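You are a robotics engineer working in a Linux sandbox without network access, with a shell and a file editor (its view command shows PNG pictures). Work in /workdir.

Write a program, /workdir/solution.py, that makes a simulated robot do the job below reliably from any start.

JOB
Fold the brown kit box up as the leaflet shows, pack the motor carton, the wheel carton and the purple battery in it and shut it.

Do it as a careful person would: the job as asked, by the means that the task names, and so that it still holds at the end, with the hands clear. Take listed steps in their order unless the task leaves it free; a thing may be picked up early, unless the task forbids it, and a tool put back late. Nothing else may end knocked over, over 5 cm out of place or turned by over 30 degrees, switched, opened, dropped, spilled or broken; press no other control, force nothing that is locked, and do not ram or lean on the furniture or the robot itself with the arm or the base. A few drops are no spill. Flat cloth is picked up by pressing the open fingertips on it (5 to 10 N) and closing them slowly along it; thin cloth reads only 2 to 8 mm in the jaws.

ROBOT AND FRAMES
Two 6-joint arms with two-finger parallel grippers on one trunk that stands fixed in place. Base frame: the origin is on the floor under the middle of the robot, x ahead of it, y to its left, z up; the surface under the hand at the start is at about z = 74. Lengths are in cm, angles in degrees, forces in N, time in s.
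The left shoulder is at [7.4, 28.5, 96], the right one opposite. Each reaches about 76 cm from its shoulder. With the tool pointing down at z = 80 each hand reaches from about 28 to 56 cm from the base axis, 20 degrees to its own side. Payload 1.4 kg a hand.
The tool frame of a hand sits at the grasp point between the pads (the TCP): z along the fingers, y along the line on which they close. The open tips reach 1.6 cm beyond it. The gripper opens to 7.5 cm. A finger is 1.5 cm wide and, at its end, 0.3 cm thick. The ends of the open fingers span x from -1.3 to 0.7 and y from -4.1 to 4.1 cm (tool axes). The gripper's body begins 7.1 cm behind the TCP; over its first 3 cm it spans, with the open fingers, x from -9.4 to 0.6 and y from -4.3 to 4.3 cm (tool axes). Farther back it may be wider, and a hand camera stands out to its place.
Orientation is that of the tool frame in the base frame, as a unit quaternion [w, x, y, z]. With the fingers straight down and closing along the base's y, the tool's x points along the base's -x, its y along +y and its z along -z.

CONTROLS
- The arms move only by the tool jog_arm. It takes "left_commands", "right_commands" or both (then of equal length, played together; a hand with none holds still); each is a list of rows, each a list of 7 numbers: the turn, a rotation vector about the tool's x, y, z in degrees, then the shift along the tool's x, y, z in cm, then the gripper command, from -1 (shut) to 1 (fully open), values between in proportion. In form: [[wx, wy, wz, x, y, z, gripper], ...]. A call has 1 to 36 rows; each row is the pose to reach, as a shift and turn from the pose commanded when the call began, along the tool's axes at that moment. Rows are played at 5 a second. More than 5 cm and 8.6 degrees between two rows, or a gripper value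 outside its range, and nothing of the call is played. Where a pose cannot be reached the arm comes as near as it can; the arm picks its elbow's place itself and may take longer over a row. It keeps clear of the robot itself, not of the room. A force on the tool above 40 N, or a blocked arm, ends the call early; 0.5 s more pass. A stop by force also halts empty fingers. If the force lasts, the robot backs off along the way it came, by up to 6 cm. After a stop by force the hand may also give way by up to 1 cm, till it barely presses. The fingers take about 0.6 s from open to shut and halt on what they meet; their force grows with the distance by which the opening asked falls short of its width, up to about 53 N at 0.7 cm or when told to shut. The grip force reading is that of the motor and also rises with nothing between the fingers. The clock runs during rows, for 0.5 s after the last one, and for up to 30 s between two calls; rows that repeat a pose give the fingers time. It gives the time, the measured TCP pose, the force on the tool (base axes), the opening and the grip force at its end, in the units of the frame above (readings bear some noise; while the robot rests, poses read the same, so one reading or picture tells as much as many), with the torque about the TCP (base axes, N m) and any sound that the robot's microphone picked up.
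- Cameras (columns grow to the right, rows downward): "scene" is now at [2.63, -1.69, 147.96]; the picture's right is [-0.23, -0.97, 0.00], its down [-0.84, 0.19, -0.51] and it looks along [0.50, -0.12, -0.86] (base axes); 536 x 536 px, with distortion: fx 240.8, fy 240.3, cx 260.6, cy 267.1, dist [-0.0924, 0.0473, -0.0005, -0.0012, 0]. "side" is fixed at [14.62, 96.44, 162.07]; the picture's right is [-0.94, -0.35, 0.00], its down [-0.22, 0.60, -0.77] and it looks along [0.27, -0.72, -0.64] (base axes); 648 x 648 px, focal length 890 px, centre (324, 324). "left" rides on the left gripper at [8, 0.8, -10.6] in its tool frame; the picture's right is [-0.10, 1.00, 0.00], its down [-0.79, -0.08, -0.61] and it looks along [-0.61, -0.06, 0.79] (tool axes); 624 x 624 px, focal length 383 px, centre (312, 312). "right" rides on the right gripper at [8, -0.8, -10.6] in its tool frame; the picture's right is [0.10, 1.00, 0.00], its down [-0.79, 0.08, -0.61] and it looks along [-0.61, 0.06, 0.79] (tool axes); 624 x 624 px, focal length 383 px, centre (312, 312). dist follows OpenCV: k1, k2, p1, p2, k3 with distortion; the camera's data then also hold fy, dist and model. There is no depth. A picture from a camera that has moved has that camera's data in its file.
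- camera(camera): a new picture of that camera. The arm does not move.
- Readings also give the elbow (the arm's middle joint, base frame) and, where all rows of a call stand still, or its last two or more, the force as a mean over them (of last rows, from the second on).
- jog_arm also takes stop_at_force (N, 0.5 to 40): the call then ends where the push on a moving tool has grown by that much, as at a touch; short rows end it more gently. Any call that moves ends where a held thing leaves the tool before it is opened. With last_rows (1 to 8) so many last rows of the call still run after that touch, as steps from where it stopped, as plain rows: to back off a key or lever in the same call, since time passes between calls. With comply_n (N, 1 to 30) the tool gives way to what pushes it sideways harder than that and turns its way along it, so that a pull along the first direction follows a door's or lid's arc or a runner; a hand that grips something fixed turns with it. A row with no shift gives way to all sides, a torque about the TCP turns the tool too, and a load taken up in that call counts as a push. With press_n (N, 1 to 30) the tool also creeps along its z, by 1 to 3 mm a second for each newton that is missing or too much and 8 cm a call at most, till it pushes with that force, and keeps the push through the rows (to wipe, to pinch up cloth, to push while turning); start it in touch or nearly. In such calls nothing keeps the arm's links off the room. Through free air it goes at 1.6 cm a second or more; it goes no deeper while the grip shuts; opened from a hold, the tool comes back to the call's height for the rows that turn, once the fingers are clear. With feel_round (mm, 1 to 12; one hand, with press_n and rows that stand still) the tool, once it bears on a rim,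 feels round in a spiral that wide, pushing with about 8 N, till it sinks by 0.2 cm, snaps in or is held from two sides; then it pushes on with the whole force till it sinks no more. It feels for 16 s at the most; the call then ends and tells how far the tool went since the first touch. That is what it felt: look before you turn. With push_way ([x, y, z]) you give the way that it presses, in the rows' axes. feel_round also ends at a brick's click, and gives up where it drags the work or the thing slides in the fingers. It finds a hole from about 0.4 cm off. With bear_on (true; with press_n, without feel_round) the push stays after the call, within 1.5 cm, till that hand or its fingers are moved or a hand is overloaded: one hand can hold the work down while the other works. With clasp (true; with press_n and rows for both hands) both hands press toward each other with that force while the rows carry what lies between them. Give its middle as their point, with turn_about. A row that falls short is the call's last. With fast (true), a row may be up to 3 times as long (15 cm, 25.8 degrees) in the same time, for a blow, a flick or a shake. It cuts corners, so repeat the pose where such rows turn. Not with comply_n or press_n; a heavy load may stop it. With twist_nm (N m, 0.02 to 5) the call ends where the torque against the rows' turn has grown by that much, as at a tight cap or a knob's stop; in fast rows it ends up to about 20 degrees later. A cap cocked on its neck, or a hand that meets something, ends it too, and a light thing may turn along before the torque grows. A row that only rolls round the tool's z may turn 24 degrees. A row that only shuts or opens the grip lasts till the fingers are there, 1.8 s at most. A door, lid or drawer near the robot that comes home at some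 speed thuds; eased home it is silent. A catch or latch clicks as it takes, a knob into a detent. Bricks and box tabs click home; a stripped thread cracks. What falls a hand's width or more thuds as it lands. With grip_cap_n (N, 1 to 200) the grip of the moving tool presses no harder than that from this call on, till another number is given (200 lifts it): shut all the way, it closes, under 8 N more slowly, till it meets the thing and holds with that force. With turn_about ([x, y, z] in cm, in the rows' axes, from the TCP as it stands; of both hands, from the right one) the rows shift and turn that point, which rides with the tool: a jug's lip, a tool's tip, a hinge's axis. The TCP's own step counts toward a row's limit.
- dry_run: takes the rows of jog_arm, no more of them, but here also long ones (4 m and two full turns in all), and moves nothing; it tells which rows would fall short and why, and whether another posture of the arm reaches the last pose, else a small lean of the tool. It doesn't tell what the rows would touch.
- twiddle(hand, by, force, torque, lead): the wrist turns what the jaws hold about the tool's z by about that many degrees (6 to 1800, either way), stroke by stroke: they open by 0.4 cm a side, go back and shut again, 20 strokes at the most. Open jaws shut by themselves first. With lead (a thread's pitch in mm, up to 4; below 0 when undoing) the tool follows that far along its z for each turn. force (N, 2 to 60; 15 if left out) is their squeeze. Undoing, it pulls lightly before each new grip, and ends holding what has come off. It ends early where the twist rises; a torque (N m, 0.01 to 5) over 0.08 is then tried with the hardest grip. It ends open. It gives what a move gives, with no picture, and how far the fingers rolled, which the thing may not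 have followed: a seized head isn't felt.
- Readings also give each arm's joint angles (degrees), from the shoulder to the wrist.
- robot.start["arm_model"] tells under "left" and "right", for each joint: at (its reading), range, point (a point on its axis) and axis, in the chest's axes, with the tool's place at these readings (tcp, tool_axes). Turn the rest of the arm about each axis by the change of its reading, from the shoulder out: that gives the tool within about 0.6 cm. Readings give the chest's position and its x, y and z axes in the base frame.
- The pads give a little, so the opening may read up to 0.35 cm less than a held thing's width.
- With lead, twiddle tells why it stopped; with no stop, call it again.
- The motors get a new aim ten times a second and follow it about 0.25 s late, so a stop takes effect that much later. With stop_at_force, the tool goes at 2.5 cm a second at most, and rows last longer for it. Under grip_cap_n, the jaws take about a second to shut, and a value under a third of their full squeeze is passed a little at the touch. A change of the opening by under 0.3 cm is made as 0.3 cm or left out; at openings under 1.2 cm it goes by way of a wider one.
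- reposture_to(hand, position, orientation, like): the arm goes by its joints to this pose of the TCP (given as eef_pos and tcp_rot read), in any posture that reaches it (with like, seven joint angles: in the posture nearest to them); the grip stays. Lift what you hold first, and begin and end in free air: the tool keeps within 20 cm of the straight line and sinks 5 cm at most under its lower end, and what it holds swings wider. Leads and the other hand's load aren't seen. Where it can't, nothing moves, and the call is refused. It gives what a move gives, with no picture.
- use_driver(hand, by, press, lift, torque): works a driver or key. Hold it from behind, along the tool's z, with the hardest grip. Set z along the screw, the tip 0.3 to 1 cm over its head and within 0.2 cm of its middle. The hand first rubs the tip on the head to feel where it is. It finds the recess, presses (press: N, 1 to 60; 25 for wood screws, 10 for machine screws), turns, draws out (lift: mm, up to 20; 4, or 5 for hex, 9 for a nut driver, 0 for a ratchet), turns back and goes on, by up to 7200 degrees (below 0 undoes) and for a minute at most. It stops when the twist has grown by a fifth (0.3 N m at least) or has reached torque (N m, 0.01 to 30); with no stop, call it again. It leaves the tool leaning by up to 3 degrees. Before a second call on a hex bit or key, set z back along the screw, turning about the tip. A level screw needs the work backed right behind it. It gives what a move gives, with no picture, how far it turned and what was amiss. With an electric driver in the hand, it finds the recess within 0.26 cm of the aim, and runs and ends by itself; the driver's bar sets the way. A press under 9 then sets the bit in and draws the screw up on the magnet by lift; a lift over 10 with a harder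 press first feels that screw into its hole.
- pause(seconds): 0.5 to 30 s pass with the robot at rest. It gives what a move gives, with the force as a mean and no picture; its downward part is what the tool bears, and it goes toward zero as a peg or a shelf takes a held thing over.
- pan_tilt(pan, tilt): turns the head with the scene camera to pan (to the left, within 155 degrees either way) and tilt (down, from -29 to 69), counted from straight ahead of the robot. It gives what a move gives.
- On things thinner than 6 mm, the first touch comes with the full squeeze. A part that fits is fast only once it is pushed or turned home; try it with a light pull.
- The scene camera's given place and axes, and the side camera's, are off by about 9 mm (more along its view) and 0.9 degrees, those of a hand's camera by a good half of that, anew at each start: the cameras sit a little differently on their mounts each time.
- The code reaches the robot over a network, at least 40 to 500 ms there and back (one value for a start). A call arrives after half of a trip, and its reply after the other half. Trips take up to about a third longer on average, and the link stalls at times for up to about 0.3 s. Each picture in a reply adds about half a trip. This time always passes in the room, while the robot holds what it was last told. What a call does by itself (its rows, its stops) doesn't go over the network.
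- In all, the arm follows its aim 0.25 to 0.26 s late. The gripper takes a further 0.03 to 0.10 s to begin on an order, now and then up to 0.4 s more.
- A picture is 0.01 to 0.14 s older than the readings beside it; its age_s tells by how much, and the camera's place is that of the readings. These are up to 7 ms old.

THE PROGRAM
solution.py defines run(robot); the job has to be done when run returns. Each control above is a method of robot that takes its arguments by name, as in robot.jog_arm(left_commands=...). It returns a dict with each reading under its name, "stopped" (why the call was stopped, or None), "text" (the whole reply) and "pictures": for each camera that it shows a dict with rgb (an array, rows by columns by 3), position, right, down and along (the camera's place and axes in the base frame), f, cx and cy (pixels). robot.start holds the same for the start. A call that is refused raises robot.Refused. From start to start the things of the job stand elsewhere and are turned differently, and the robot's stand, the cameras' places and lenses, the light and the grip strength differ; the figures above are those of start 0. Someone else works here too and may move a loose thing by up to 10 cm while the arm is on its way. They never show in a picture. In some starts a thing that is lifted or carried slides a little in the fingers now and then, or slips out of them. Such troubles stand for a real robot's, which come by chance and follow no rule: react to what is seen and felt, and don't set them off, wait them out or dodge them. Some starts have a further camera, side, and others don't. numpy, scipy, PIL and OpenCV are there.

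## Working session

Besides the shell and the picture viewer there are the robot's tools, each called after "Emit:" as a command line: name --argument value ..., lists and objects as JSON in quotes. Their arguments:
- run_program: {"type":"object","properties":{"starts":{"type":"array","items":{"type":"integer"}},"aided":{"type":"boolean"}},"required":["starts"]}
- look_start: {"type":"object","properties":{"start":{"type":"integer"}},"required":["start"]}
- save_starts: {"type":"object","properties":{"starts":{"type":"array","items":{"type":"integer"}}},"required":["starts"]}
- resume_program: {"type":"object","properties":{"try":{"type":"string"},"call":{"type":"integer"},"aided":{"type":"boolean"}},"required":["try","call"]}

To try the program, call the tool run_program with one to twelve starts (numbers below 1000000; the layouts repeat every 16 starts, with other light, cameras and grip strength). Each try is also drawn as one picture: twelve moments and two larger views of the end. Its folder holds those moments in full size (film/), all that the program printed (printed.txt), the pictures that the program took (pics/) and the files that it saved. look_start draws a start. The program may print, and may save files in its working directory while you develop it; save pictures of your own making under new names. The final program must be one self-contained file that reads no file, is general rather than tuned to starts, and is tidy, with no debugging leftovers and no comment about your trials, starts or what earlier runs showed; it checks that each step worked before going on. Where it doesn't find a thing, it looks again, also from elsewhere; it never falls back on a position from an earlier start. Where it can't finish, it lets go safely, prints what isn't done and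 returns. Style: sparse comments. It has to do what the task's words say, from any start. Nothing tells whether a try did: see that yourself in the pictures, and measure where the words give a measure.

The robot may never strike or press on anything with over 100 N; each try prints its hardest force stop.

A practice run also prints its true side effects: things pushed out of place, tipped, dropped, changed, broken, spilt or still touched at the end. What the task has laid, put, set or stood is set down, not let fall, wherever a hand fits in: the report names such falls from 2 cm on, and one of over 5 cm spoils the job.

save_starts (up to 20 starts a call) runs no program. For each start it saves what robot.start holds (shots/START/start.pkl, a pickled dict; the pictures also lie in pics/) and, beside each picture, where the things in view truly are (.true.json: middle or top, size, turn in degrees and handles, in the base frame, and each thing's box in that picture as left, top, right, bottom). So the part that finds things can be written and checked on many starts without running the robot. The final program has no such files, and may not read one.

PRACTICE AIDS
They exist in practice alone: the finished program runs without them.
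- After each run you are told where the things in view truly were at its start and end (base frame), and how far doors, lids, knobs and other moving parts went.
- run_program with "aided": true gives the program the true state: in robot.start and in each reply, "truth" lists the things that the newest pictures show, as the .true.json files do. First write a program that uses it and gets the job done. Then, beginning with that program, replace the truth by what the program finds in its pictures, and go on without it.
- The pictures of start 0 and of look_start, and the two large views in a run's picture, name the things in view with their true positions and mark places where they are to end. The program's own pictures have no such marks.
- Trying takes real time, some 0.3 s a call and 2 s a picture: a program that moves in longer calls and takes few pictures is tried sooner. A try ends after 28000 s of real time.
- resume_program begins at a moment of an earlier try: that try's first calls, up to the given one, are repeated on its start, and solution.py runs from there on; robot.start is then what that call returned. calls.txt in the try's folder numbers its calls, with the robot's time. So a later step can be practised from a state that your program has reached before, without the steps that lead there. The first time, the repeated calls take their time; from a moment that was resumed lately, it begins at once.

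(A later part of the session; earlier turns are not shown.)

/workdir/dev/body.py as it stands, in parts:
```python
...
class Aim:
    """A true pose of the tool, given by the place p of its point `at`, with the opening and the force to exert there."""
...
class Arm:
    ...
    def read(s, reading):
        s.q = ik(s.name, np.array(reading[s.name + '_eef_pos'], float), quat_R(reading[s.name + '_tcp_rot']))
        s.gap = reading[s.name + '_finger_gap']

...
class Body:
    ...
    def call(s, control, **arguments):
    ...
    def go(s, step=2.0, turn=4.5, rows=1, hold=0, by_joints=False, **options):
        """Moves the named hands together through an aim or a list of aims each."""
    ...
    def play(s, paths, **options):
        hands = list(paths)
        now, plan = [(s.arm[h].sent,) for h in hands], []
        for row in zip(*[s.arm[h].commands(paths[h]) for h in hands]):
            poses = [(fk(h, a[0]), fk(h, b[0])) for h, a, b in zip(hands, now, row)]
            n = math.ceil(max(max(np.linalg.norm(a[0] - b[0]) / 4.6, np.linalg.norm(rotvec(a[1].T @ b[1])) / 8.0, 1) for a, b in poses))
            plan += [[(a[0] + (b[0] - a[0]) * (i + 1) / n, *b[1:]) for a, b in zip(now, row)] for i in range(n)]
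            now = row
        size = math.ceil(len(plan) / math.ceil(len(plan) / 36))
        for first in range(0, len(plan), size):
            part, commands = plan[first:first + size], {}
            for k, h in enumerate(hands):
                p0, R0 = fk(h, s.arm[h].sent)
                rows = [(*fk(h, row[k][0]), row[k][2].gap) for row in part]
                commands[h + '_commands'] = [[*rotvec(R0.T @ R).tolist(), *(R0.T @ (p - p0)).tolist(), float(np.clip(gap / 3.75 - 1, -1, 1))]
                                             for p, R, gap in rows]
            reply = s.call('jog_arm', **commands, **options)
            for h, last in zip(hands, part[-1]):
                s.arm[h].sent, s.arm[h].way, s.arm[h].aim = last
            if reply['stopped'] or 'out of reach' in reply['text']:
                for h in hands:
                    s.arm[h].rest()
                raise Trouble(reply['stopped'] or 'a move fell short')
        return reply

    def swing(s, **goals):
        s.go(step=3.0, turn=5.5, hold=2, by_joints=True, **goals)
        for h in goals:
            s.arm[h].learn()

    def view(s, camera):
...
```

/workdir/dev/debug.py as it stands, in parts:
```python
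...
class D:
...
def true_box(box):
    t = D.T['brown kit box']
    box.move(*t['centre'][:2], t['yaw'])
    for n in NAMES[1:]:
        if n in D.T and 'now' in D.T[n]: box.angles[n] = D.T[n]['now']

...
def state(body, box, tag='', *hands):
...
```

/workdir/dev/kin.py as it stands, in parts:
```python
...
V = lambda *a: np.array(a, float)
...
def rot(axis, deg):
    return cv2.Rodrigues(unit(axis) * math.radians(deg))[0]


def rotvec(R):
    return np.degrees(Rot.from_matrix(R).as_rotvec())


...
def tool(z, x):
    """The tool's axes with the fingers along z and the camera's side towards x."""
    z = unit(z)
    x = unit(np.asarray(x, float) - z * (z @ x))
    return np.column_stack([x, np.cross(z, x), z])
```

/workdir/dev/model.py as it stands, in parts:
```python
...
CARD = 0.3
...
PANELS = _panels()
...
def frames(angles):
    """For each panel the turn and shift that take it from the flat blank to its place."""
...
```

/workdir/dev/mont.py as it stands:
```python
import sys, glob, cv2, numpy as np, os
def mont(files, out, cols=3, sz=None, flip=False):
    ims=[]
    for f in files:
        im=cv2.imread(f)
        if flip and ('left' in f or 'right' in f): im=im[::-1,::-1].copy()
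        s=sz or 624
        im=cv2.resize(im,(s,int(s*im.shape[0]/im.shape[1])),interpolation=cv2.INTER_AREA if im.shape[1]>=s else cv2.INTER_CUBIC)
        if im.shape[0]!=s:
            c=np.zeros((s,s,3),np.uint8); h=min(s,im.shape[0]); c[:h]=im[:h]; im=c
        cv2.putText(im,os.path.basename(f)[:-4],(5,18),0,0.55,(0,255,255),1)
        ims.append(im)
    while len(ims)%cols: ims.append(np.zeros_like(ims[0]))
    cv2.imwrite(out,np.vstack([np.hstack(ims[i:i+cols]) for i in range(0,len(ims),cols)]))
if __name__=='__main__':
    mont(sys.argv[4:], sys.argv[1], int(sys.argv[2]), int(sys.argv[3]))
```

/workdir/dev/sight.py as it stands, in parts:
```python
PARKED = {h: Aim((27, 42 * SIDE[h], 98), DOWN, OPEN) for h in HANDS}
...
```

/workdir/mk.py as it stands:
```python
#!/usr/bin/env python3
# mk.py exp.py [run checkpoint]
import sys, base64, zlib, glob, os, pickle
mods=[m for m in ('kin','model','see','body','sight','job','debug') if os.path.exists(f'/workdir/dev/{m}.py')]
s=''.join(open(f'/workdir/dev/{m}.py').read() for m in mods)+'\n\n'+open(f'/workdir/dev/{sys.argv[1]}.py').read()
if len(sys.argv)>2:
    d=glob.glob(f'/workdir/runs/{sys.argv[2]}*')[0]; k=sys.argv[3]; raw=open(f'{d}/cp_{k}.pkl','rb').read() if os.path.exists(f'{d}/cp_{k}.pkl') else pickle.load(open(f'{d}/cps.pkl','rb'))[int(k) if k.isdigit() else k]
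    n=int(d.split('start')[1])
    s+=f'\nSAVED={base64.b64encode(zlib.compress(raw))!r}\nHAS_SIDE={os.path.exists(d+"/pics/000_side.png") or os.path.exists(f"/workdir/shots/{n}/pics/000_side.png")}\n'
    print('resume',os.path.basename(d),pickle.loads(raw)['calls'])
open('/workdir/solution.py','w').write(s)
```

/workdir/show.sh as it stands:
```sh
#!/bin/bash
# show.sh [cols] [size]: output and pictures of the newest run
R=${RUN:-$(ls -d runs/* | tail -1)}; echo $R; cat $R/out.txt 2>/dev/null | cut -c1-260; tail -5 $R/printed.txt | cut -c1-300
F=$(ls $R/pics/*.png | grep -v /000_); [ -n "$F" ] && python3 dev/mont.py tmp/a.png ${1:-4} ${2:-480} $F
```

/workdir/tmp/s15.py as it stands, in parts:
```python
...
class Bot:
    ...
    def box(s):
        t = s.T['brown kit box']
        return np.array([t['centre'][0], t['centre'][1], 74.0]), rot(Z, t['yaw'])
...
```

```bash
cd /workdir && cat dev/see.py dev/lib.py dev/mock.py
```

```text
class View:
    """A picture with its camera; R holds the camera's right, down and along as columns."""
    def __init__(s, pic):
        s.rgb = pic['rgb']
        s.p, s.R = np.array(pic['position'], float), np.array([pic['right'], pic['down'], pic['along']], float).T
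        s.K = np.array([[pic['f'], 0, pic['cx']], [0, pic.get('fy', pic['f']), pic['cy']], [0, 0, 1]], float)
        if 'dist' in pic:
            s.rgb = cv2.undistort(s.rgb, s.K, np.array(pic['dist'], float))
        c = cv2.GaussianBlur(s.rgb.astype(np.float32), (0, 0), 0.6)
        s.grey = np.log(c[..., :2].mean(2) + 10)
        s.free = np.ones(s.grey.shape, np.uint8)

    def project(s, P, pose=None):
        p, R = pose or (s.p, s.R)
        q = (P - p) @ R
        return q[..., :2] / np.maximum(q[..., 2:], 1e-3) * s.K.diagonal()[:2] + s.K[:2, 2]

    def ground(s, uv, z):
        d = np.concatenate([(uv - s.K[:2, 2]) / s.K.diagonal()[:2], np.ones_like(uv[..., :1])], -1) @ s.R.T
        return s.p + d * (z - s.p[2]) / d[..., 2:]

    def sample(s, image, uv):
        flat = uv.reshape(len(uv), -1, 2).astype(np.float32)
        return cv2.remap(image, flat, None, cv2.INTER_LINEAR, borderMode=cv2.BORDER_CONSTANT).reshape(uv.shape[:-1])


def placed(angles):
    F = frames(angles)
    R = np.array([F[n][0] for n in NAMES])[SITE_PANEL]
    t = np.array([F[n][1] for n in NAMES])[SITE_PANEL]
    return F, R, np.einsum('nij,nj->ni', R, SITE_AT) + t


class Edges:
    """How well the picture shows each piece of edge, at offsets across its expected place."""
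    def __init__(s, view, pose, angles, reach, which=None):
        eye = pose[0]
        F, R, P = placed(angles)
        half, up = np.einsum('nij,nj->ni', R, SITE_HALF), R[:, :, 2]
        out = np.cross(half, up)
        out /= np.linalg.norm(out, axis=1, keepdims=True)
        look = eye - P
        face = np.sign((look * up).sum(1))
        crease = SITE_CHILD >= 0
        bend = np.array([angles.get(n, 0.0) for n in NAMES])[SITE_CHILD] * crease
        shows = ~crease & ((look * out).sum(1) > 0)
        s.lift = np.where(shows, 0, face * CARD / 2)[:, None] * up
        s.lift -= (crease * face * CARD / 2 * np.tan(np.radians(np.clip(bend, 0, 100)) / 2))[:, None] * out
        P = P + s.lift
        uv = view.project(P, pose)
        along = (view.project(P + half, pose) - view.project(P - half, pose)) / 2
        length = np.linalg.norm(along, axis=1)
        normal = along[:, ::-1] * [-1, 1] / (length[:, None] + 1e-6)
        across = lambda d: abs(((view.project(P + d, pose) - uv) * normal).sum(1))
        width = np.where(crease, across(0.3 * out), shows * across(CARD / 2 * up))
        ok = (((P - eye) @ pose[1][:, 2]) > 4) & (length > 1.5) & (view.sample(view.free, uv) > 0)
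        ok &= ~crease | (abs((look * up).sum(1)) > 0.15 * np.linalg.norm(look, axis=1))
        if which is not None:
            ok &= which
        ok[ok] = ~hidden(F, eye, P[ok])
        s.view, s.ids = view, np.flatnonzero(ok)
        s.uv, s.normal, s.lift = uv[ok], normal[ok], s.lift[ok]
        s.offsets = np.arange(-reach, reach + 0.1, 0.5)
        if not ok.any():
            s.odds = np.zeros((0, len(s.offsets)))
            return
        pad = 16
        steps = np.arange(-reach - pad / 2, reach + pad / 2 + 0.1, 0.5)
        grid = (s.uv[:, None, None] + steps[:, None, None] * s.normal[:, None, None]
                + np.linspace(-0.85, 0.85, 9)[:, None] * along[ok][:, None, None])
        grey, seen = view.sample(view.grey, grid).mean(2), view.sample(view.free, grid).min(2) > 0
        rows, mid = np.arange(len(grey))[:, None], np.arange(len(s.offsets)) + pad
        at = lambda k: grey[rows, mid + k]
        flank = np.clip(np.round(2 * width[ok] + 3), 4, pad).astype(int)[:, None]
        core = np.clip(np.round(width[ok]), 1, 4).astype(int)[:, None]
        line = np.minimum(at(flank), at(-flank)) - (at(core) + at(0) + at(-core)) / 3
        step = abs(at(2) + at(3) - at(-2) - at(-3) - 0.3 * (at(8) - at(-8))) / 2
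        flat = (crease & (bend < 20))[ok, None]
        sure = (shows & (width > 0.6))[ok, None]
        strength = np.where(flat, line / 0.018, np.where(sure, np.maximum(line / 0.05, np.minimum(step / 0.04, 0.8)),
                                                         np.maximum(line / 0.05, step / 0.025)))
        strength = np.maximum(strength, 0)
        odds = 0.05 + strength ** 2 / (1 + strength ** 2) * (1 + 0.15 * np.minimum(strength, 6))
        valid = seen[rows, mid] & seen[rows, mid + flank] & seen[rows, mid - flank]
        s.odds = np.where(valid, odds, 0.2)

    def shift(s, pose, P):
        return ((s.view.project(P[s.ids] + s.lift, pose) - s.uv) * s.normal).sum(1)

    def match(s, shift, sigma):
        """The likely offset of each piece near the given one, and its weight."""
        near = np.exp(-0.5 * ((s.offsets - shift[:, None]) / sigma) ** 2)
        w = near * s.odds ** 2
        total = w.sum(1) + 1e-9
        level = total / (near.sum(1) + 1e-9)
        return (w * s.offsets).sum(1) / total, level / (level + 0.1)

    def score(s, shift):
        k = np.clip(np.round((shift - s.offsets[0]) * 2), 0, len(s.offsets) - 1).astype(int)
        return np.log(s.odds[np.arange(len(k)), k] / 0.2)


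def refine(views, state, x0, spread, sigmas=(6, 4, 3, 2, 1.5, 1), which=None):
    """Fits x to the edges in the views; state(x) gives each camera's pose in the box's frame, and the angles."""
    x = np.array(x0, float)
    for sigma in sigmas:
        poses, angles = state(x)
        edges = [Edges(v, p, angles, np.ceil(3 * sigma + 2), which) for v, p in zip(views, poses)]

        def shifts(x):
            poses, angles = state(x)
            P = placed(angles)[2]
            return [e.shift(p, P) for e, p in zip(edges, poses)]
        zero = np.concatenate(shifts(x))
        J = np.array([np.concatenate(shifts(x + 0.01 * d)) - zero for d in np.eye(len(x))]).T / 0.01
        cuts, dx = np.cumsum([len(e.ids) for e in edges])[:-1], np.zeros(len(x))
        for _ in range(8):
            now = np.split(J @ dx, cuts)
            aim, w = map(np.concatenate, zip(*[e.match(d, sigma) for e, d in zip(edges, now)]))
            w = w / (1.0 + 0.3 * sigma ** 2)
            info = J.T @ (J * w[:, None])
            new = np.linalg.solve(info + np.diag(spread ** -2.0), J.T @ (w * aim) + (x0 - x) / spread ** 2)
            dx += 1.5 * (new - dx)
        x += dx
    scores = [e.score(d) for e, d in zip(edges, np.split(J @ dx, cuts))]
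    return x, info, edges, scores


def cardish(view):
    """Leaves out of the view what is not coloured like card or wood."""
    c = cv2.GaussianBlur(view.rgb.astype(np.float32), (0, 0), 1.5)
    warm = (c[..., 0] - c[..., 2]) / (c[..., 0] + 8)
    other = cv2.morphologyEx((warm < 0.3).astype(np.uint8), cv2.MORPH_OPEN, np.ones((7, 7)))
    view.free = 1 - cv2.dilate(other, np.ones((7, 7)))
    return view


def search(view, middle, reach, yaws, scale, count=4):
    """The likeliest places (x, y, yaw) of the flat blank within reach of middle."""
    n = cv2.getOptimalDFTSize(int(2 * (reach + 36) * scale))
    axis = (np.arange(n) - n // 2) / scale
    P = np.stack([*np.meshgrid(middle[0] + axis, middle[1] + axis), np.full((n, n), middle[2] + CARD)], -1)
    uv = view.project(P)
    seen = cv2.erode(view.sample(view.free, uv) * ((P - view.p) @ view.R[:, 2] > 3), np.ones((5, 5)))
    g = cv2.GaussianBlur(view.sample(cv2.GaussianBlur(view.grey, (0, 0), 0.1 + scale / 4), uv), (0, 0), 0.3 * scale)
    xx, yy, xy = (cv2.Sobel(g, -1, *d, ksize=3) for d in ((2, 0), (0, 2), (1, 1)))
    lines = (xx - yy + 2j * xy) * (xx + yy > 0) * seen
    lines /= abs(lines) + 4 * np.median(abs(lines[lines != 0])) if lines.any() else 1
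    spectrum = fft2(lines.astype(np.complex64))
    at = np.concatenate([SITE_AT + t * SITE_HALF for t in (-0.75, -0.25, 0.25, 0.75)]) @ [1, 1j, 0]
    way = np.tile(SITE_HALF @ [1, 1j, 0], 4)
    near = abs(axis) <= reach
    found = []
    for yaw in yaws:
        turn = np.exp(1j * np.radians(yaw))
        q, pattern = at * turn * scale, np.zeros((n, n), np.complex64)
        np.add.at(pattern, (np.round(q.imag).astype(int), np.round(q.real).astype(int)), -(way * turn) ** 2 / abs(way))
        fit = ifft2(spectrum * fft2(pattern).conj()).real[near][:, near]
        i, j = np.unravel_index(fit.argmax(), fit.shape)
        found.append((fit[i, j], middle[0] + axis[near][j], middle[1] + axis[near][i], yaw))
    best = []
    for _, *x in sorted(found, reverse=True):
        if all((abs(np.subtract(x, b)) > (2, 2, 3)).any() for b in best):
            best.append(np.array(x))
    return best[:count]
import sys,pickle,json,glob,os,time
for _f in ('kin','model','see','body','sight'): exec(open(f'/workdir/dev/{_f}.py').read())
np.set_printoptions(suppress=True,linewidth=200,precision=2)
def draw(view,pose,angles,scores=None,edges=None,k=1):
    im=cv2.resize(view.rgb[...,::-1],None,fx=k,fy=k,interpolation=cv2.INTER_CUBIC).copy()
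    e=Edges(view,pose,angles,2); sc=e.score(np.zeros(len(e.ids)))
    for p,s in zip(e.uv,sc): cv2.circle(im,(int((p[0]+.5)*k*8-4),int((p[1]+.5)*k*8-4)),10,(0,255,0) if s>0.3 else (0,0,255) if s<-0.3 else (0,255,255),-1,cv2.LINE_AA,3)
    return im
def grid(ims,cols,sz=None,out='/workdir/tmp/a.png'):
    ims=[cv2.resize(i,(sz,sz),interpolation=cv2.INTER_AREA) if sz else i for i in ims]
    while len(ims)%cols: ims.append(ims[0]*0)
    cv2.imwrite(out,np.vstack([np.hstack(ims[i:i+cols]) for i in range(0,len(ims),cols)]))
def start(n): return pickle.load(open(f'/workdir/shots/{n}/start.pkl','rb'))
def truth(n):
    return {t['name'].replace('brown kit box ',''):t for f in glob.glob(f'/workdir/shots/{n}/pics/*.true.json') for t in json.load(open(f))['things']}
def truebox(T): t=T['brown kit box']; return Box(*t['centre'][:2],t['yaw'])
import sys, json, glob, os, runpy, pickle
sys.path.insert(0,'/workdir/dev')
from kin import *
class Mock:
    body=None
    class Refused(Exception): pass
    def __init__(s, n):
        s.start=pickle.load(open(f'/workdir/shots/{n}/start.pkl','rb'))
        T={}
        for f in glob.glob(f'/workdir/shots/{n}/pics/*.true.json'):
            for t in json.load(open(f))['things']: T[t['name']]=t
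        if len(sys.argv)>4: T['brown kit box']['centre'][:2]=map(float,sys.argv[2:4]); T['brown kit box']['yaw']=float(sys.argv[4])
        s.start['truth']=list(T.values()); s.trace=[]
        s.cur=dict(s.start,text='clock: 0'); s.P={h:(np.array(s.start[h+'_eef_pos']),quat_R(s.start[h+'_tcp_rot'])) for h in HANDS}
    def resume(s, body, T):
        s.cur['truth']=list(T.values())
        for h,a in body.arm.items(): s.P[h]=fk(h,a.sent); s.put(h,*fk(h,a.q))
    def put(s,h,p,R): s.cur[h+'_eef_pos']=list(p); s.cur[h+'_tcp_rot']=R_quat(R)
    def reposture_to(s,hand,position,orientation):
        s.P[hand]=np.array(position),quat_R(orientation); s.put(hand,*s.P[hand]); return dict(s.cur)
    def jog_arm(s, left_commands=None, right_commands=None, **kw):
        part=sys._getframe(3).f_locals['part']; hands=sys._getframe(3).f_locals['hands']; body=sys._getframe(3).f_locals['s']
        for row in part: s.trace.append({h:(dict(vars(row[hands.index(h)][2])) if h in hands else dict(vars(body.arm[h].aim))) for h in HANDS})
        for h,rows in (('left',left_commands),('right',right_commands)):
            if rows is None: continue
            assert 1<=len(rows)<=36
            p0,R0=s.P[h]; pp,Rp=p0,R0
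            for row in rows:
                R=R0@turned(row[:3]); p=p0+R0@row[3:6]
                assert np.linalg.norm(p-pp)<=5 and np.linalg.norm(rotvec(R.T@Rp))<=8.6, ('row too long',np.linalg.norm(p-pp),np.linalg.norm(rotvec(R.T@Rp)))
                pp,Rp=p,R
            s.P[h]=(p,R); s.put(h,*fk(h,body.arm[h].joints(part[-1][hands.index(h)][2]))); s.cur[h+'_finger_gap']=(rows[-1][6]+1)*3.75
        s.cur['clock']+=len(part)*0.2+0.7
        return dict(s.cur)
    def camera(s,camera): return dict(pictures={camera:s.start['pictures'].get(camera,s.start['pictures']['scene'])},truth=s.cur['truth'])
    def pause(s,seconds): return s.cur
    def pan_tilt(s,**k): return s.cur
if __name__=='__main__':
    os.chdir('/workdir/tmp')
    m=Mock(int(sys.argv[1])); runpy.run_path('/workdir/solution.py')['run'](m); pickle.dump(m.trace,open('trace.pkl','wb'))
    bad=[l for l in open('out.txt') if 'FAILED' in l]
    print(bad or 'mock ok', round(m.cur['clock']))
```

```bash
cd /workdir && cat dev/e14.py dev/e15.py dev/e16.py dev/e17.py dev/e18.py; ls start0/pics shots/3/pics
```

```text
def exp(body, box):
    RR = lambda f: box.R @ rot(Y, -f) @ tool(V(0, -0.3, -1), Y)
    def I(u, w, f, g, F=0, side=0):
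        return Aim(box.at(u, 1, w), RR(f), g, box.R @ V(-side, 0, -F), V(0, -g / 2, 1.6))
    P = 14
    arm = body.arm['left']
    st = lambda t: state(body, box, t, 'left')
    body.swing(left=I(7.1, 6, -3, 7.5))
    body.view('side')
    for attempt in range(4):
        true_box(box)
        a0 = box.angles['right side']
        body.go(left=[I(6.9, 1.5, -3, 7.5), I(6.9, 0.3, -3, 7.5), I(6.9, 0.3, -3, 7.5, 8)], hold=1, step=0.7); st('down')
        g = 7.0
        while g > 5.5:
            body.go(left=I(6.9, 0.3, -3, g, P, 5), hold=1); st('close')
            if D.last['left_gripper_force'] > 4: break
            g -= 0.3
        u0 = 13.95 - arm.gap
        path = []
        top = (35, 60, 75, 75)[attempt]
        for a in np.arange(a0 + 5, top + 1, 5):
            ui = u0 + 0.25 + 0.6 * a / 90
            d = V(9.15 + 4.8 * np.cos(np.radians(a)) - ui, 4.8 * np.sin(np.radians(a)))
            s = 0.35 + 0.085 * a0
            g = np.sqrt(d @ d - s * s); f = np.degrees(np.arctan2(d[1], d[0]) - np.arctan2(s, g))
            if arm.room(I(u0, 0.3, f, g, P)) < 3: break
            path.append(I(u0, 0.3, f, g, P))
        body.go(left=path, turn=6); st(f'a {a:.0f} f {f:.0f} g {g:.1f}')
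        if D.T['right side']['now'] > 40: body.view('left'); body.view('side')
        body.go(left=[I(u0, .3, f * .6, 7.5, 12), I(u0, .3, -4, 7.5, 10), I(7.1, 2, -4, 7.5)], hold=2); st('released')
    body.go(left=[I(7.1, 8, 0, 7.5)], hold=2); st('released')
    body.call('pause', seconds=10); st('after 10 s')
    body.view('side')
def exp(body, box):
    RR = lambda f: box.R @ rot(Y, -f) @ tool(V(0, -0.3, -1), Y)
    def I(u, w, f, g, F=0, side=0):
        return Aim(box.at(u, 1, w), RR(f), g, box.R @ V(-side, 0, -F), V(0, -g / 2, 1.6))
    P = 14
    arm = body.arm['left']
    st = lambda t: state(body, box, t, 'left')
    D.calls = 55
    body.settle('left', I(7.1, 8, 0, 7.5))
    body.view('side'); true_box(box); st('start')
    for attempt in range(2):
        a0 = max(box.angles['right side'], 20)
        s = 4.8 * np.sin(np.radians(a0)) + .2
        body.go(left=[I(6.9, 2.5, -2, 7.5), I(6.9, 0.3, -2, 7.5), I(6.9, 0.3, -2, 7.5, P)], hold=1, step=0.7); st('down')
        g = 6.9
        while g > 5.8:
            body.go(left=I(6.9, 0.3, -2, g, P), hold=1); st('close')
            if D.last['left_gripper_force'] > 4: break
            g -= 0.3
        u0 = 9.15 + 4.8 * np.cos(np.radians(a0)) - arm.gap
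        for a in np.arange(a0 + 10, 66, 10):
            ui = u0 + 0.2 + 0.6 * a / 90
            d = V(9.15 + 4.8 * np.cos(np.radians(a)) - ui, 4.8 * np.sin(np.radians(a)))
            g = np.sqrt(d @ d - s * s); f = np.degrees(np.arctan2(d[1], d[0]) - np.arctan2(s, g))
            body.go(left=I(u0, 0.3, f, g, P), turn=6); st(f'a {a:.0f} f {f:.0f} g {g:.1f}')
        for f, g in ((15, 3.8), (0, 3.2), (0, 2.4), (0, 1.6), (0, 0.8), (0, 0.4)):
            body.go(left=I(u0 + (5 - g) * .3, 0.3, f, g, P), turn=4, rows=3); st(f'f {f:.0f} g {g:.1f}')
        body.view('left'); body.view('side')
        if attempt:
            for f in (15, 30, 45, 58):
                body.go(left=I(8.8, 0.3, f, 0.8, P), turn=4, rows=3); st(f'f {f:.0f}')
            body.view('side')
            body.go(left=I(8.8, 0.3, 0, 0.8, P), turn=4, rows=3); st('back')
        for g in (2, 3.5, 5, 7.5):
            body.go(left=[I(8.5, .3, 0, g, 10)], rows=3, hold=1); st('opening')
        body.go(left=[I(8.5, .3, 0, 7.5), I(7.5, 6, 0, 7.5)], hold=2); st('released')
        body.call('pause', seconds=10); st('after 10 s'); true_box(box)
    body.view('side')
def exp(body, box):
    R = box.R @ rot(Y, 4) @ tool(V(0, -0.45, -1), Y)
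    def S(a, r, N=0, T=0, up=0, out=0):
        c, s = np.cos(np.radians(a)), np.sin(np.radians(a))
        return Aim(box.at(9.15 + r * c + out, 4, r * s + up), R, 7.5, box.R @ V(-N * c - T * s, 0, -N * s + T * c), V(0, 3.75, 1.6))
    st = lambda t: state(body, box, t, 'left')
    D.calls = 55; body.settle('left', S(0, 5.4, up=8)); body.view('side'); true_box(box)
    H = Aim(box.at(-7, -1, 0.3), box.R @ tool(V(0.2, 1.0, -1), -Y))
    body.swing(left=S(0, 5.4, up=6), right=H.shifted(0, 0, 5))
    body.go(right=[H, H.but(F=(0, 0, -14))], step=1); state(body, box, 'hold', 'right')
    body.view('side')
    for top in (60, 90, 90, 130, 165):
        true_box(box); a0 = box.angles['right side']
        if a0 < 10 and type(body.robot).__name__ != 'Mock': break
        c, s = np.cos(np.radians(a0)), np.sin(np.radians(a0))
        e = min(4.8 * s - 0.2, 1.5)
        d = S(a0, 4.8, up=-e, out=0.8)
        body.go(left=[d.shifted(0, 0, 4), d, d.but(F=(0, 0, -4 * (a0 < 15)))], step=1)
        body.go(left=S(a0, 4.8, up=-e).but(F=box.R @ V(-3, 0, -2 * (a0 < 15))), hold=1, step=0.3); st('in')
        for a1 in np.arange(a0 // 20 * 20 + 20, top + 19, 20):
            a1 = min(a1, top)
            path = []
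            for a in np.linspace(a0, a1, 5)[1:]:
                N = np.interp(a, (0, 30, 60, 80), (6, 6, 3, 0)) * (1 if e < 0.5 else 0.6)
                if a <= 90: path.append(S(a, 4.8, N, np.interp(a, (0, 60), (0.5, 2.5)), up=-e))
                else: path.append(S(a, 4.8 - max(e, 1.2), 0, 2.5, up=0.3 * (a - 90) / 90))
            body.go(left=path); st(f'a {a1:.0f}'); a0 = a1
        if top > 100: body.view('side')
        cur = body.arm['left'].aim
        body.go(left=[S(a, 3.8, 0, 1) for a in range(int(top), 89, -15)] + [S(90, 3.5, out=6)] if top > 80 else [cur.but(F=(0, 0, 0)).shifted(box.R @ V(2, 0, 0))], step=1); st('released')
        body.call('pause', seconds=5); st('after 5 s')
        body.go(left=S(0, 5.4, up=7))
    body.call('pause', seconds=30); st('after 30 s')
    body.view('side')
def exp(body, box):
    def S(a, r, T=0, f=-4, out=0):
        R = box.R @ rot(Y, -f) @ tool(V(0, -0.45, -1), Y)
        c, s = np.cos(np.radians(a)), np.sin(np.radians(a))
        return Aim(box.at(9.15 + r * c + .15 * s + out, 4, r * s - .15 * c + .15), R, 7.5, box.R @ V(-T * s, 0, T * c), V(0, 3.75, 1.6))
    st = lambda t: state(body, box, t)
    body.view('side'); true_box(box)
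    for a, T, t in ((95, 3.5, 30), (95, 3.5, 90), (120, 4.5, 0), (120, 4.5, 3), (120, 4.5, 10), (120, 4.5, 30), (140, 5, 3), (140, 5, 30)):
        body.go(left=[S(90, 3.6, 2), S(min(a, 110), 3.6, T), S(a, 3.6, T)], rows=3); st(f'a {a} T {T}')
        if t:
            for k in range(0, t, 30): body.call('pause', seconds=min(t, 30))
            st(f'held {t}')
        body.go(left=[S(min(a, 110), 3.6, 2), S(90, 3.6), S(90, 3.6, out=3)], rows=3); st('   released')
def exp(body, box):
    rng = np.random.default_rng(1)
    robot = body.robot
    def row(h, p, R, g):
        p0, R0 = fk(h, body.arm[h].sent)
        return [*rotvec(R0.T @ R).tolist(), *(R0.T @ (p - p0)).tolist(), g]
    def sample(h, lo, hi):
        while True:
            p = rng.uniform(lo, hi)
            z = unit(V(rng.uniform(-1, 1), rng.uniform(-1.5, 0.7) * SIDE[h], -rng.uniform(0.3, 1.2)))
            R = tool(z, rng.normal(size=3))
            if margin(h, p, R) > 5: return p, R
    def joint_path(h, q0, q1, n):
        return [fk(h, q0 + (q1 - q0) * t) for t in np.linspace(0, 1, n + 1)[1:]]
    data = []
    t0 = time.time()
    for k in range(500):
        kind = 'one' if k % 5 < 2 else 'two'
        hs = [HANDS[k % 2]] if kind == 'one' else HANDS
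        g = float(rng.choice([-1, 1]))
        paths = {}
        for h in hs:
            s = SIDE[h]
            if kind == 'one': p, R = sample(h, (17, 8 * s - 25, 72), (32, 8 * s + 25, 84))
            else: p, R = sample(h, (30, 8 + 2 * s - 7, 74), (50, 8 + 2 * s + 7, 86))
            q = ik(h, p, R)
            if kind == 'one':
                far = ik(h, p + V(9, 0, 6), R)
                if far is None or margin(h, p + V(9, 0, 6), R) < 3: far = ik(h, V(35, 20 * s, 90), DOWN)
            else: far = q - V(28, 0, 0, 0, 0, 0)
            paths[h] = joint_path(h, body.arm[h].sent, far, 8) + joint_path(h, far, q, 20)
        try:
            r = robot.dry_run(**{h + '_commands': [row(h, p, R, g) for p, R in P] for h, P in paths.items()})
            text = r['text']
        except robot.Refused as e:
            text = 'REFUSED ' + str(e)
        data.append((kind, g, paths, text))
        if k < 6: print(kind, text[:900])
    pickle.dump(data, open('dry.pkl', 'wb'))
    print(time.time() - t0)
shots/3/pics:
000_left.json
000_left.png
000_left.true.json
000_right.json
000_right.png
000_right.true.json
000_scene.json
000_scene.png
000_scene.true.json
000_side.json
000_side.png
000_side.true.json

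start0/pics:
000_left.json
000_left.png
000_right.json
000_right.png
000_scene.json
000_scene.png
000_side.json
000_side.png
```

View /workdir/start0/pics/000_side.png

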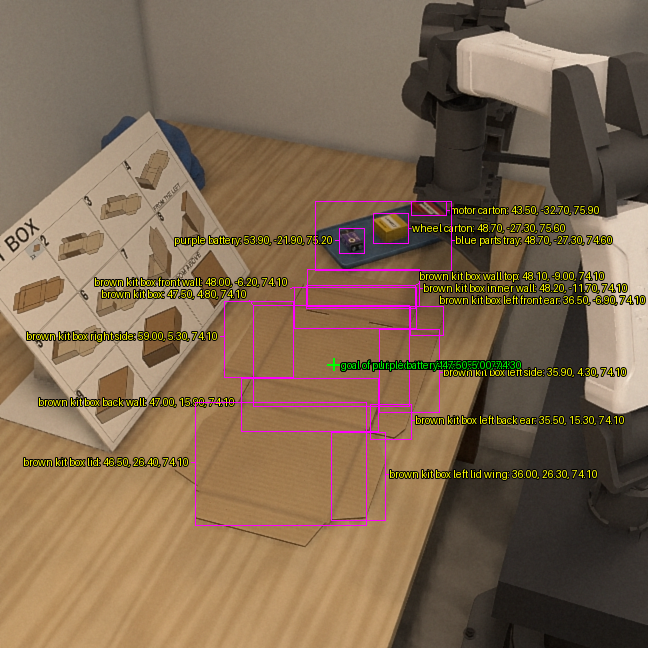

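View /workdir/start0/pics/000_scene.png

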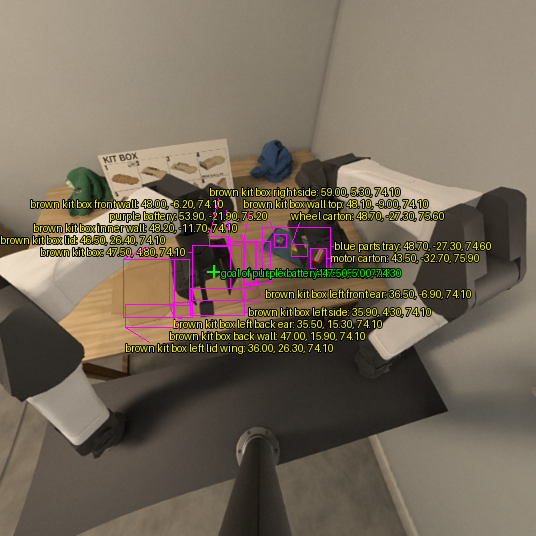

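```bash
cd /workdir && cat > dev/e19.py <<'EOF'
class Crease:
    def __init__(s, box, name, at, length):
        parent, hinge, _ = PANELS[name]
        R, t = frames(box.angles)[parent]
        n = V(*hinge[2:], 0)
        s.o = box.at(R @ (V(hinge[0], hinge[1], CARD / 2) + abs(np.cross(n, Z)) * at) + t)
        s.n, s.up, s.L, s.name = box.R @ R @ n, box.R @ R @ Z, length, name
        s.t = np.cross(s.n, s.up)

    def at(s, out, up):
        return s.o + s.n * out + s.up * up


def fork(body, box, hand, c, lean, cam, cap=8, P=14, stages=(3, 10, 20, 30, 45), pic=False):
    arm = body.arm[hand]
    R0 = tool(c.t * (lean @ c.t) - c.up, c.t * (cam @ c.t))
    o = np.sign(R0[:, 1] @ c.n)
    x = 0.6 * np.clip(-(R0[:, 0] @ c.up) * 10, -1, 1)
    def I(inner, up, f, g, F=0, share=0, gap=None):
        R = rot(c.t, f) @ R0
        return Aim(c.at(-inner + share * g * np.cos(np.radians(f)), CARD / 2 + up + share * g * np.sin(np.radians(f))), R, g if gap is None else gap, -c.up * F, V(x, o * g * (share - 0.5), 1.6))
    st = lambda t: state(body, box, t, hand)
    inner = 7.5 - 0.6 - c.L
    body.swing(**{hand: I(inner, 5, -4, 7.5)})
    body.go(**{hand: [I(inner, 1.5, -4, 7.5), I(inner, 0, -4, 7.5), I(inner, 0, -4, 7.5, P, 0.35)]}, step=0.7, hold=1, grip_cap_n=cap + 3); st('down')
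    body.go(**{hand: I(inner, 0, -4, 6.9, P, 0.3, gap=0)}, hold=4, grip_cap_n=cap + 3); st('closed')
    inner = arm.gap - c.L
    def G(f):
        k = np.radians(f + 2.5)
        return inner * np.cos(k) + np.sqrt(max(c.L ** 2 - (inner * np.sin(k)) ** 2, 0))
    f0 = -4
    for f1 in stages:
        body.go(**{hand: [I(inner, 0, f, G(f), P, 0, gap=0) for f in np.linspace(f0, f1, 4)[1:]]}, turn=5, grip_cap_n=cap); st(f'f {f1} g {G(f1):.1f}')
        f0 = f1
        if D.T[c.name]['now'] < 3 and f1 >= 10 and type(body.robot).__name__ != 'Mock': break
    body.call('pause', seconds=3); st('held')
    if pic: body.view(hand); body.view('side')
    body.go(**{hand: [I(inner, 0, f0, 7.5, 10), I(inner, 0, 0, 7.5, 8), I(inner, 7, 0, 7.5)]}, hold=1, grip_cap_n=200); st('released')


def exp(body, box):
    body.view('side'); true_box(box)
    fork(body, box, 'left', Crease(box, 'right side', 1, 4.8), V(0, -0.3, 0), Y, pic=True)
    true_box(box)
    fork(body, box, 'left', Crease(box, 'right lid wing', 23, 3.95), V(0, -0.3, 0), Y, pic=True)
    true_box(box)
    fork(body, box, 'left', Crease(box, 'lid flap', 0, 3.95), V(0.1, 0, 0), -X, pic=True)
    body.swing(left=PARKED['left'])
    true_box(box)
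    fork(body, box, 'right', Crease(box, 'wall top', 0, 5.15), V(0.1, 0, 0), -X, pic=True)
EOF
./mk.py e19 020_start3 cal && python3 dev/mock.py 3; cat tmp/out.txt | cut -c1-150 | tail -8
```

```text
resume 020_start3 29
["FAILED the right hand cannot reach [39.6 -8.3 74.3] ['exp:823', 'fork:806', 'go:498']\n"] 78
[69 71s] down: box 0.0 0.0 0.1 y0 t0 |  | r -0.0,-14.3,0.1 e -0.0,-0.0,0.0 F -0,0,-14 g 7.5/0
[70 73s] closed: box 0.0 0.0 0.1 y0 t0 |  | r -0.0,-13.8,0.2 e -0.0,-0.0,0.0 F -0,-0,-14 g 0.0/0
[71 75s] f 3 g 0.0: box 0.0 0.0 0.1 y0 t0 |  | r 0.0,-18.6,0.3 e 0.0,0.0,-0.0 F -0,-0,-14 g 0.0/0
[72 76s] f 10 g 0.0: box 0.0 0.0 0.1 y0 t0 |  | r 0.0,-18.6,0.3 e 0.0,0.0,-0.0 F 0,0,-14 g 0.0/0
[73 77s] f 20 g 0.0: box 0.0 0.0 0.1 y0 t0 |  | r -0.0,-18.6,0.3 e -0.0,-0.0,-0.0 F -0,-0,-14 g 0.0/0
[74 78s] f 30 g 0.0: box 0.0 0.0 0.1 y0 t0 |  | r 0.0,-18.6,0.3 e 0.0,0.0,0.0 F -0,0,-14 g 0.0/0
FAILED the right hand cannot reach [39.6 -8.3 74.3] ['exp:823', 'fork:806', 'go:498']
[74 78s] at failure: box 0.0 0.0 0.1 y0 t0 |  | l -9.1,32.4,24.0 e -0.0,0.0,-0.0 F 0,0,0 g 7.5/0 | r 0.0,-18.6,0.3 e 0.0,0.0,0.0 F -0,0,-14 g 0.0/0
```

```bash
cd /workdir && python3 - <<'EOF'
s=open('dev/e19.py').read()
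s=s.replace("inner = arm.gap - c.L","inner = max(arm.gap, 5.8) - c.L")
s=s.replace("""    body.swing(left=PARKED['left'])
    true_box(box)
    fork(body, box, 'right', Crease(box, 'wall top', 0, 5.15), V(0.1, 0, 0), -X, pic=True)""","""    true_box(box)
    fork(body, box, 'left', Crease(box, 'wall top', 0, 5.15), V(0.1, 0, 0), -X, pic=True)""")
open('dev/e19.py','w').write(s)
EOF
./mk.py e19 020_start3 cal && python3 dev/mock.py 3
```

```text
resume 020_start3 29
mock ok 81
```

Emit:
resume_program --try "020_start3" --call 29 --aided true

```text
start 3: the program ran to its end; ended at 172 s after 39 calls; force stops 0; side effects: none; picture: runs/031_start3/film.png
truly, at the start (base frame, cm): brown kit box middle [38.3, 10.3, 74.1], turned 4.0 degrees; motor carton middle [39.7, -20.1, 75.9], turned 8.0 degrees; brown kit box inside top [38.3, 10.5, 74.3], turned 4.0 degrees; wheel carton middle [40.4, -27.6, 75.6], turned 8.0 degrees; purple battery middle [41.2, -35.0, 75.2], turned 3.0 degrees; brown kit box left front ear middle [27.5, -1.6, 74.1], turned to -0.0 degrees (shut 90.0, open 0.0); brown kit box left side middle [26.8, 9.6, 74.1], turned to 0.0 degrees (shut 90.0, open 0.0); blue parts tray middle [40.4, -27.6, 74.6], turned 6.0 degrees; brown kit box front wall middle [39.0, -0.7, 74.1], turned to -0.0 degrees (shut 90.0, open 0.0); brown kit box wall top middle [39.1, -3.5, 74.1], turned to -0.0 degrees (shut 90.0, open 0.0); brown kit box inner wall middle [39.3, -6.1, 74.1], turned to 0.0 degrees (shut 90.0, open 0.0); brown kit box left back ear middle [26.1, 20.6, 74.1], turned to 0.0 degrees (shut 90.0, open 0.0); brown kit box back wall middle [37.6, 21.4, 74.1], turned to -0.0 degrees (shut 90.0, open 0.0); brown kit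 box right front ear middle [50.5, -0.2, 74.1], turned to -0.0 degrees (shut 90.0, open 0.0); brown kit box right side middle [49.8, 11.1, 74.1], turned to 0.0 degrees (shut 90.0, open 0.0); brown kit box left lid wing middle [26.4, 31.6, 74.1], turned to 0.0 degrees (shut 90.0, open 0.0)
truly, at the end (base frame, cm): brown kit box middle [39.1, 10.6, 74.2], turned 3.0 degrees; motor carton middle [39.7, -20.1, 75.9], turned 8.0 degrees; brown kit box inside top [39.1, 10.8, 74.3], turned 3.0 degrees; wheel carton middle [40.4, -27.6, 75.6], turned 8.0 degrees; purple battery middle [41.2, -35.0, 75.2], turned 3.0 degrees; brown kit box inner wall middle [40.1, -5.9, 74.2], turned to -0.2 degrees (shut 90.0, open 0.0); brown kit box wall top middle [39.9, -3.2, 74.2], turned to 0.7 degrees (shut 90.0, open 0.0); brown kit box front wall middle [39.7, -0.4, 74.2], turned to -0.0 degrees (shut 90.0, open 0.0); brown kit box right front ear middle [51.3, 0.1, 74.2], turned to 0.6 degrees (shut 90.0, open 0.0); brown kit box left front ear middle [28.2, -1.3, 74.2], turned to 0.0 degrees (shut 90.0, open 0.0); brown kit box right side middle [50.7, 11.3, 74.2], turned to 0.1 degrees (shut 90.0, open 0.0); brown kit box left side middle [27.6, 10.0, 74.2], turned to 0.1 degrees (shut 90.0, open 0.0); blue parts tray middle [40.4, -27.6, 74.6], turned 6.0 degrees; brown kit box back wall middle [38.5, 21.7, 74.2], turned to 0.0 degrees (shut 90.0, open 0.0); brown kit box right back ear middle [50.0, 22.3, 74.2], turned to 0.1 degrees (shut 90.0, open 0.0); brown kit box left back ear middle [26.9, 21.0, 74.2], turned to 0.2 degrees (shut 90.0, open 0.0)
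truly, parts that move: brown kit box left front ear turns from 90 (shut) to 0 (open) degrees: -0 at the start, -0 to -0 on the way, 0 at the end; brown kit box left side turns from 90 (shut) to 0 (open) degrees: 0 at the start, 0 to 0.1 on the way, 0.1 at the end; brown kit box front wall turns from 90 (shut) to 0 (open) degrees: -0 at the start, -0.1 to -0 on the way, -0 at the end; brown kit box wall top turns from 90 (shut) to 0 (open) degrees: -0 at the start, -0 to 8.3 on the way, 0.7 at the end; brown kit box inner wall turns from 90 (shut) to 0 (open) degrees: 0 at the start, -0.3 to 7.5 on the way, -0.2 at the end; brown kit box left back ear turns from 90 (shut) to 0 (open) degrees: 0 at the start, 0 to 0.2 on the way, 0.2 at the end; brown kit box back wall turns from 90 (shut) to 0 (open) degrees: -0 at the start, -0.1 to 0.1 on the way, 0 at the end; brown kit box right front ear turns from 90 (shut) to 0 (open) degrees: -0 at the start, -0 to 0.6 on the way, 0.6 at the end
```

```bash
cd /workdir && ./show.sh 4 480
```

```text
runs/031_start3
[32 96s] down: box 0.0 0.0 0.1 y0 t0 |  | l 9.5,0.8,0.0 e -0.2,-0.2,-0.1 F 0,1,-13 g 7.5/0
[33 97s] closed: box 0.2 -0.0 0.1 y0 t0 |  | l 9.7,0.7,0.1 e 0.6,-0.3,-0.1 F -0,0,-14 g 6.0/7
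[34 99s] f 3 g 6.0: box 0.2 -0.0 0.1 y0 t0 | RS 7 | l 8.1,0.7,0.1 e 0.1,-0.3,-0.2 F -0,0,-14 g 5.9/6
[35 100s] f 10 g 5.9: box 0.2 -0.0 0.1 y0 t0 |  | l 8.0,0.7,0.1 e 0.0,-0.3,-0.2 F 0,-0,-15 g 5.8/0
[36 104s] held: box 0.8 0.0 0.1 y0 t0 |  | l 6.2,1.0,-0.2 e -1.8,0.0,-0.5 F 1,1,-12 g 0.0/3
[39 108s] released: box 0.6 0.1 0.1 y0 t0 |  | l 8.2,1.0,7.2 e 0.2,-0.0,-0.1 F -0,-0,-1 g 7.5/0
[41 114s] down: box 0.0 0.0 0.1 y0 t0 |  | l 8.5,23.1,-0.0 e 0.1,0.1,-0.2 F -0,-1,-13 g 7.4/0
[42 116s] closed: box 0.1 -0.0 0.2 y0 t0 |  | l 8.5,23.1,-0.1 e 0.7,0.1,-0.2 F -1,-1,-13 g 5.9/6
[43 118s] f 3 g 5.9: box 0.0 0.0 0.2 y0 t0 | RLW 9 | l 7.0,23.2,0.0 e 0.3,0.2,-0.3 F -0,-1,-14 g 5.4/6
[44 120s] f 10 g 5.8: box 0.1 -0.0 0.2 y0 t0 |  | l 6.4,23.2,-0.1 e -0.4,0.2,-0.4 F -1,-1,-10 g 3.7/0
[45 123s] held: box 0.3 0.1 0.2 y-1 t0 |  | l 5.2,23.2,-0.3 e -1.6,0.2,-0.6 F 0,-1,-9 g 0.0/40
[48 127s] released: box 0.2 -0.0 0.2 y-1 t0 |  | l 6.8,23.3,7.2 e 0.0,0.3,-0.1 F -0,-1,-1 g 7.5/0
[50 135s] down: box 0.0 0.0 0.2 y0 t0 |  | l -0.1,29.6,0.0 e -0.1,0.2,-0.1 F -0,1,-12 g 7.5/0
[51 137s] closed: box 0.0 0.2 0.2 y0 t0 | FLAP 1 | l 0.0,29.6,-0.1 e 0.0,0.8,-0.2 F -0,-1,-12 g 5.9/10
[52 139s] f 3 g 5.9: box 0.0 0.2 0.2 y0 t0 | FLAP 7 | l 0.1,28.1,0.1 e 0.1,0.3,-0.2 F 0,-2,-14 g 5.9/8
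[53 140s] f 10 g 5.9: box 0.0 0.2 0.2 y0 t0 | FLAP 17 | l 0.1,28.0,0.1 e 0.1,0.3,-0.2 F 0,-2,-11 g 5.8/5
[54 142s] f 20 g 5.7: box 0.0 0.2 0.2 y0 t0 | FLAP 2 | l 0.1,27.7,-0.2 e 0.1,-0.1,-0.5 F -1,-1,-8 g 3.9/0
[55 145s] held: box -0.0 1.1 0.2 y0 t0 | FLAP 2 | l 0.0,27.1,-0.7 e 0.0,-0.7,-1.0 F -1,0,-6 g 0.0/40
[58 149s] released: box -0.1 0.6 0.2 y0 t0 | FLAP 2 | l 0.1,27.9,7.4 e 0.1,0.1,0.1 F -0,-1,-2 g 7.5/0
[60 158s] down: box 0.0 0.0 0.2 y0 t0 |  | l -0.3,-14.7,0.3 e -0.3,-0.3,0.1 F 0,0,-15 g 7.4/0
[61 159s] closed: box 0.1 -0.2 0.2 y0 t0 | WT 1 | l -0.1,-14.7,0.3 e -0.1,-0.9,0.1 F 0,1,-14 g 6.0/10
[62 161s] f 3 g 6.0: box 0.1 -0.2 0.1 y0 t0 | IW 3 WT 4 | l -0.1,-13.1,0.3 e -0.1,-0.5,-0.0 F 1,1,-14 g 5.9/8
[63 162s] f 10 g 5.9: box 0.1 -0.2 0.1 y0 t0 | IW 8 WT 8 | l -0.1,-13.1,0.3 e -0.1,-0.4,0.0 F 1,1,-13 g 5.9/6
[64 164s] f 20 g 5.9: box 0.1 -0.1 0.2 y0 t0 | RFE 1 | l -0.1,-12.7,0.0 e -0.1,-0.1,-0.3 F -0,2,-10 g 4.2/0
[65 168s] held: box -0.0 -0.8 0.2 y0 t0 | RFE 1 | l -0.2,-11.7,-0.6 e -0.2,1.0,-0.9 F -1,1,-8 g 0.0/0
[68 172s] released: box 0.1 -0.4 0.2 y0 t0 | WT 1 RFE 1 | l 0.2,-12.8,7.2 e 0.2,-0.2,-0.1 F -0,0,-4 g 7.5/0
```

```bash
cd /workdir && python3 - <<'EOF'
s=open('dev/e19.py').read()
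a=s.index("    f0 = -4\n"); b=s.index("def exp")
s=s[:a]+'''    top, n = stages
    if cap < 50:
        path = [I(inner, 0, f, G(f), P, 0, gap=0) for f in np.linspace(-4, top, n + 1)[1:]]
    else:
        path = [I(inner, 0, f, G(f), P, 0, gap=G(f) - 0.3 - 0.02 * (f + 4)) for f in np.linspace(-4, top, n + 1)[1:]]
    body.play({hand: path}, grip_cap_n=cap, **({'fast': True} if top / n > 8 else {})); st(f'f {top} g {G(top):.1f}')
    body.call('pause', seconds=1); st('held')
    if pic: body.view(hand)
    body.go(**{hand: [I(inner, 0, top, 7.5, 10), I(inner, 0, 0, 7.5, 8), I(inner, 7, 0, 7.5)]}, hold=1, grip_cap_n=200); st('released')


def exp(body, box):
    body.view('side'); true_box(box)
    fork(body, box, 'left', Crease(box, 'right side', 1, 4.8), V(0, -0.3, 0), Y, cap=10, stages=(30, 5))
    true_box(box)
    fork(body, box, 'left', Crease(box, 'right lid wing', 23, 3.95), V(0, -0.3, 0), Y, cap=10, stages=(30, 2))
    true_box(box)
    fork(body, box, 'left', Crease(box, 'lid flap', 0, 3.95), V(0.1, 0, 0), -X, cap=200, stages=(30, 5))
    true_box(box)
    fork(body, box, 'left', Crease(box, 'wall top', 0, 5.15), V(0.1, 0, 0), -X, cap=200, stages=(30, 2))
    body.view('side')
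'''
s=s.replace("grip_cap_n=cap + 3","grip_cap_n=min(cap + 3, 12)")
open('dev/e20.py','w').write(s)
s=open('dev/body.py').read()
s=s.replace("""            n = math.ceil(max(max(np.linalg.norm(a[0] - b[0]) / 4.6, np.linalg.norm(rotvec(a[1].T @ b[1])) / 8.0, 1) for a, b in poses))""",
"""            n = max(max(np.linalg.norm(a[0] - b[0]) / 4.6, np.linalg.norm(rotvec(a[1].T @ b[1])) / 8.0, 1) for a, b in poses)
            n = math.ceil(n / 3 if options.get('fast') else n)""")
open('dev/body.py','w').write(s)
s=open('dev/mock.py').read()
s=s.replace("assert np.linalg.norm(p-pp)<=5 and np.linalg.norm(rotvec(R.T@Rp))<=8.6,","k=3 if kw.get('fast') else 1\n                assert np.linalg.norm(p-pp)<=5*k and np.linalg.norm(rotvec(R.T@Rp))<=8.6*k,")
open('dev/mock.py','w').write(s)
EOF
./mk.py e20 020_start3 cal && python3 dev/mock.py 3
```

```text
resume 020_start3 29
mock ok 57
```

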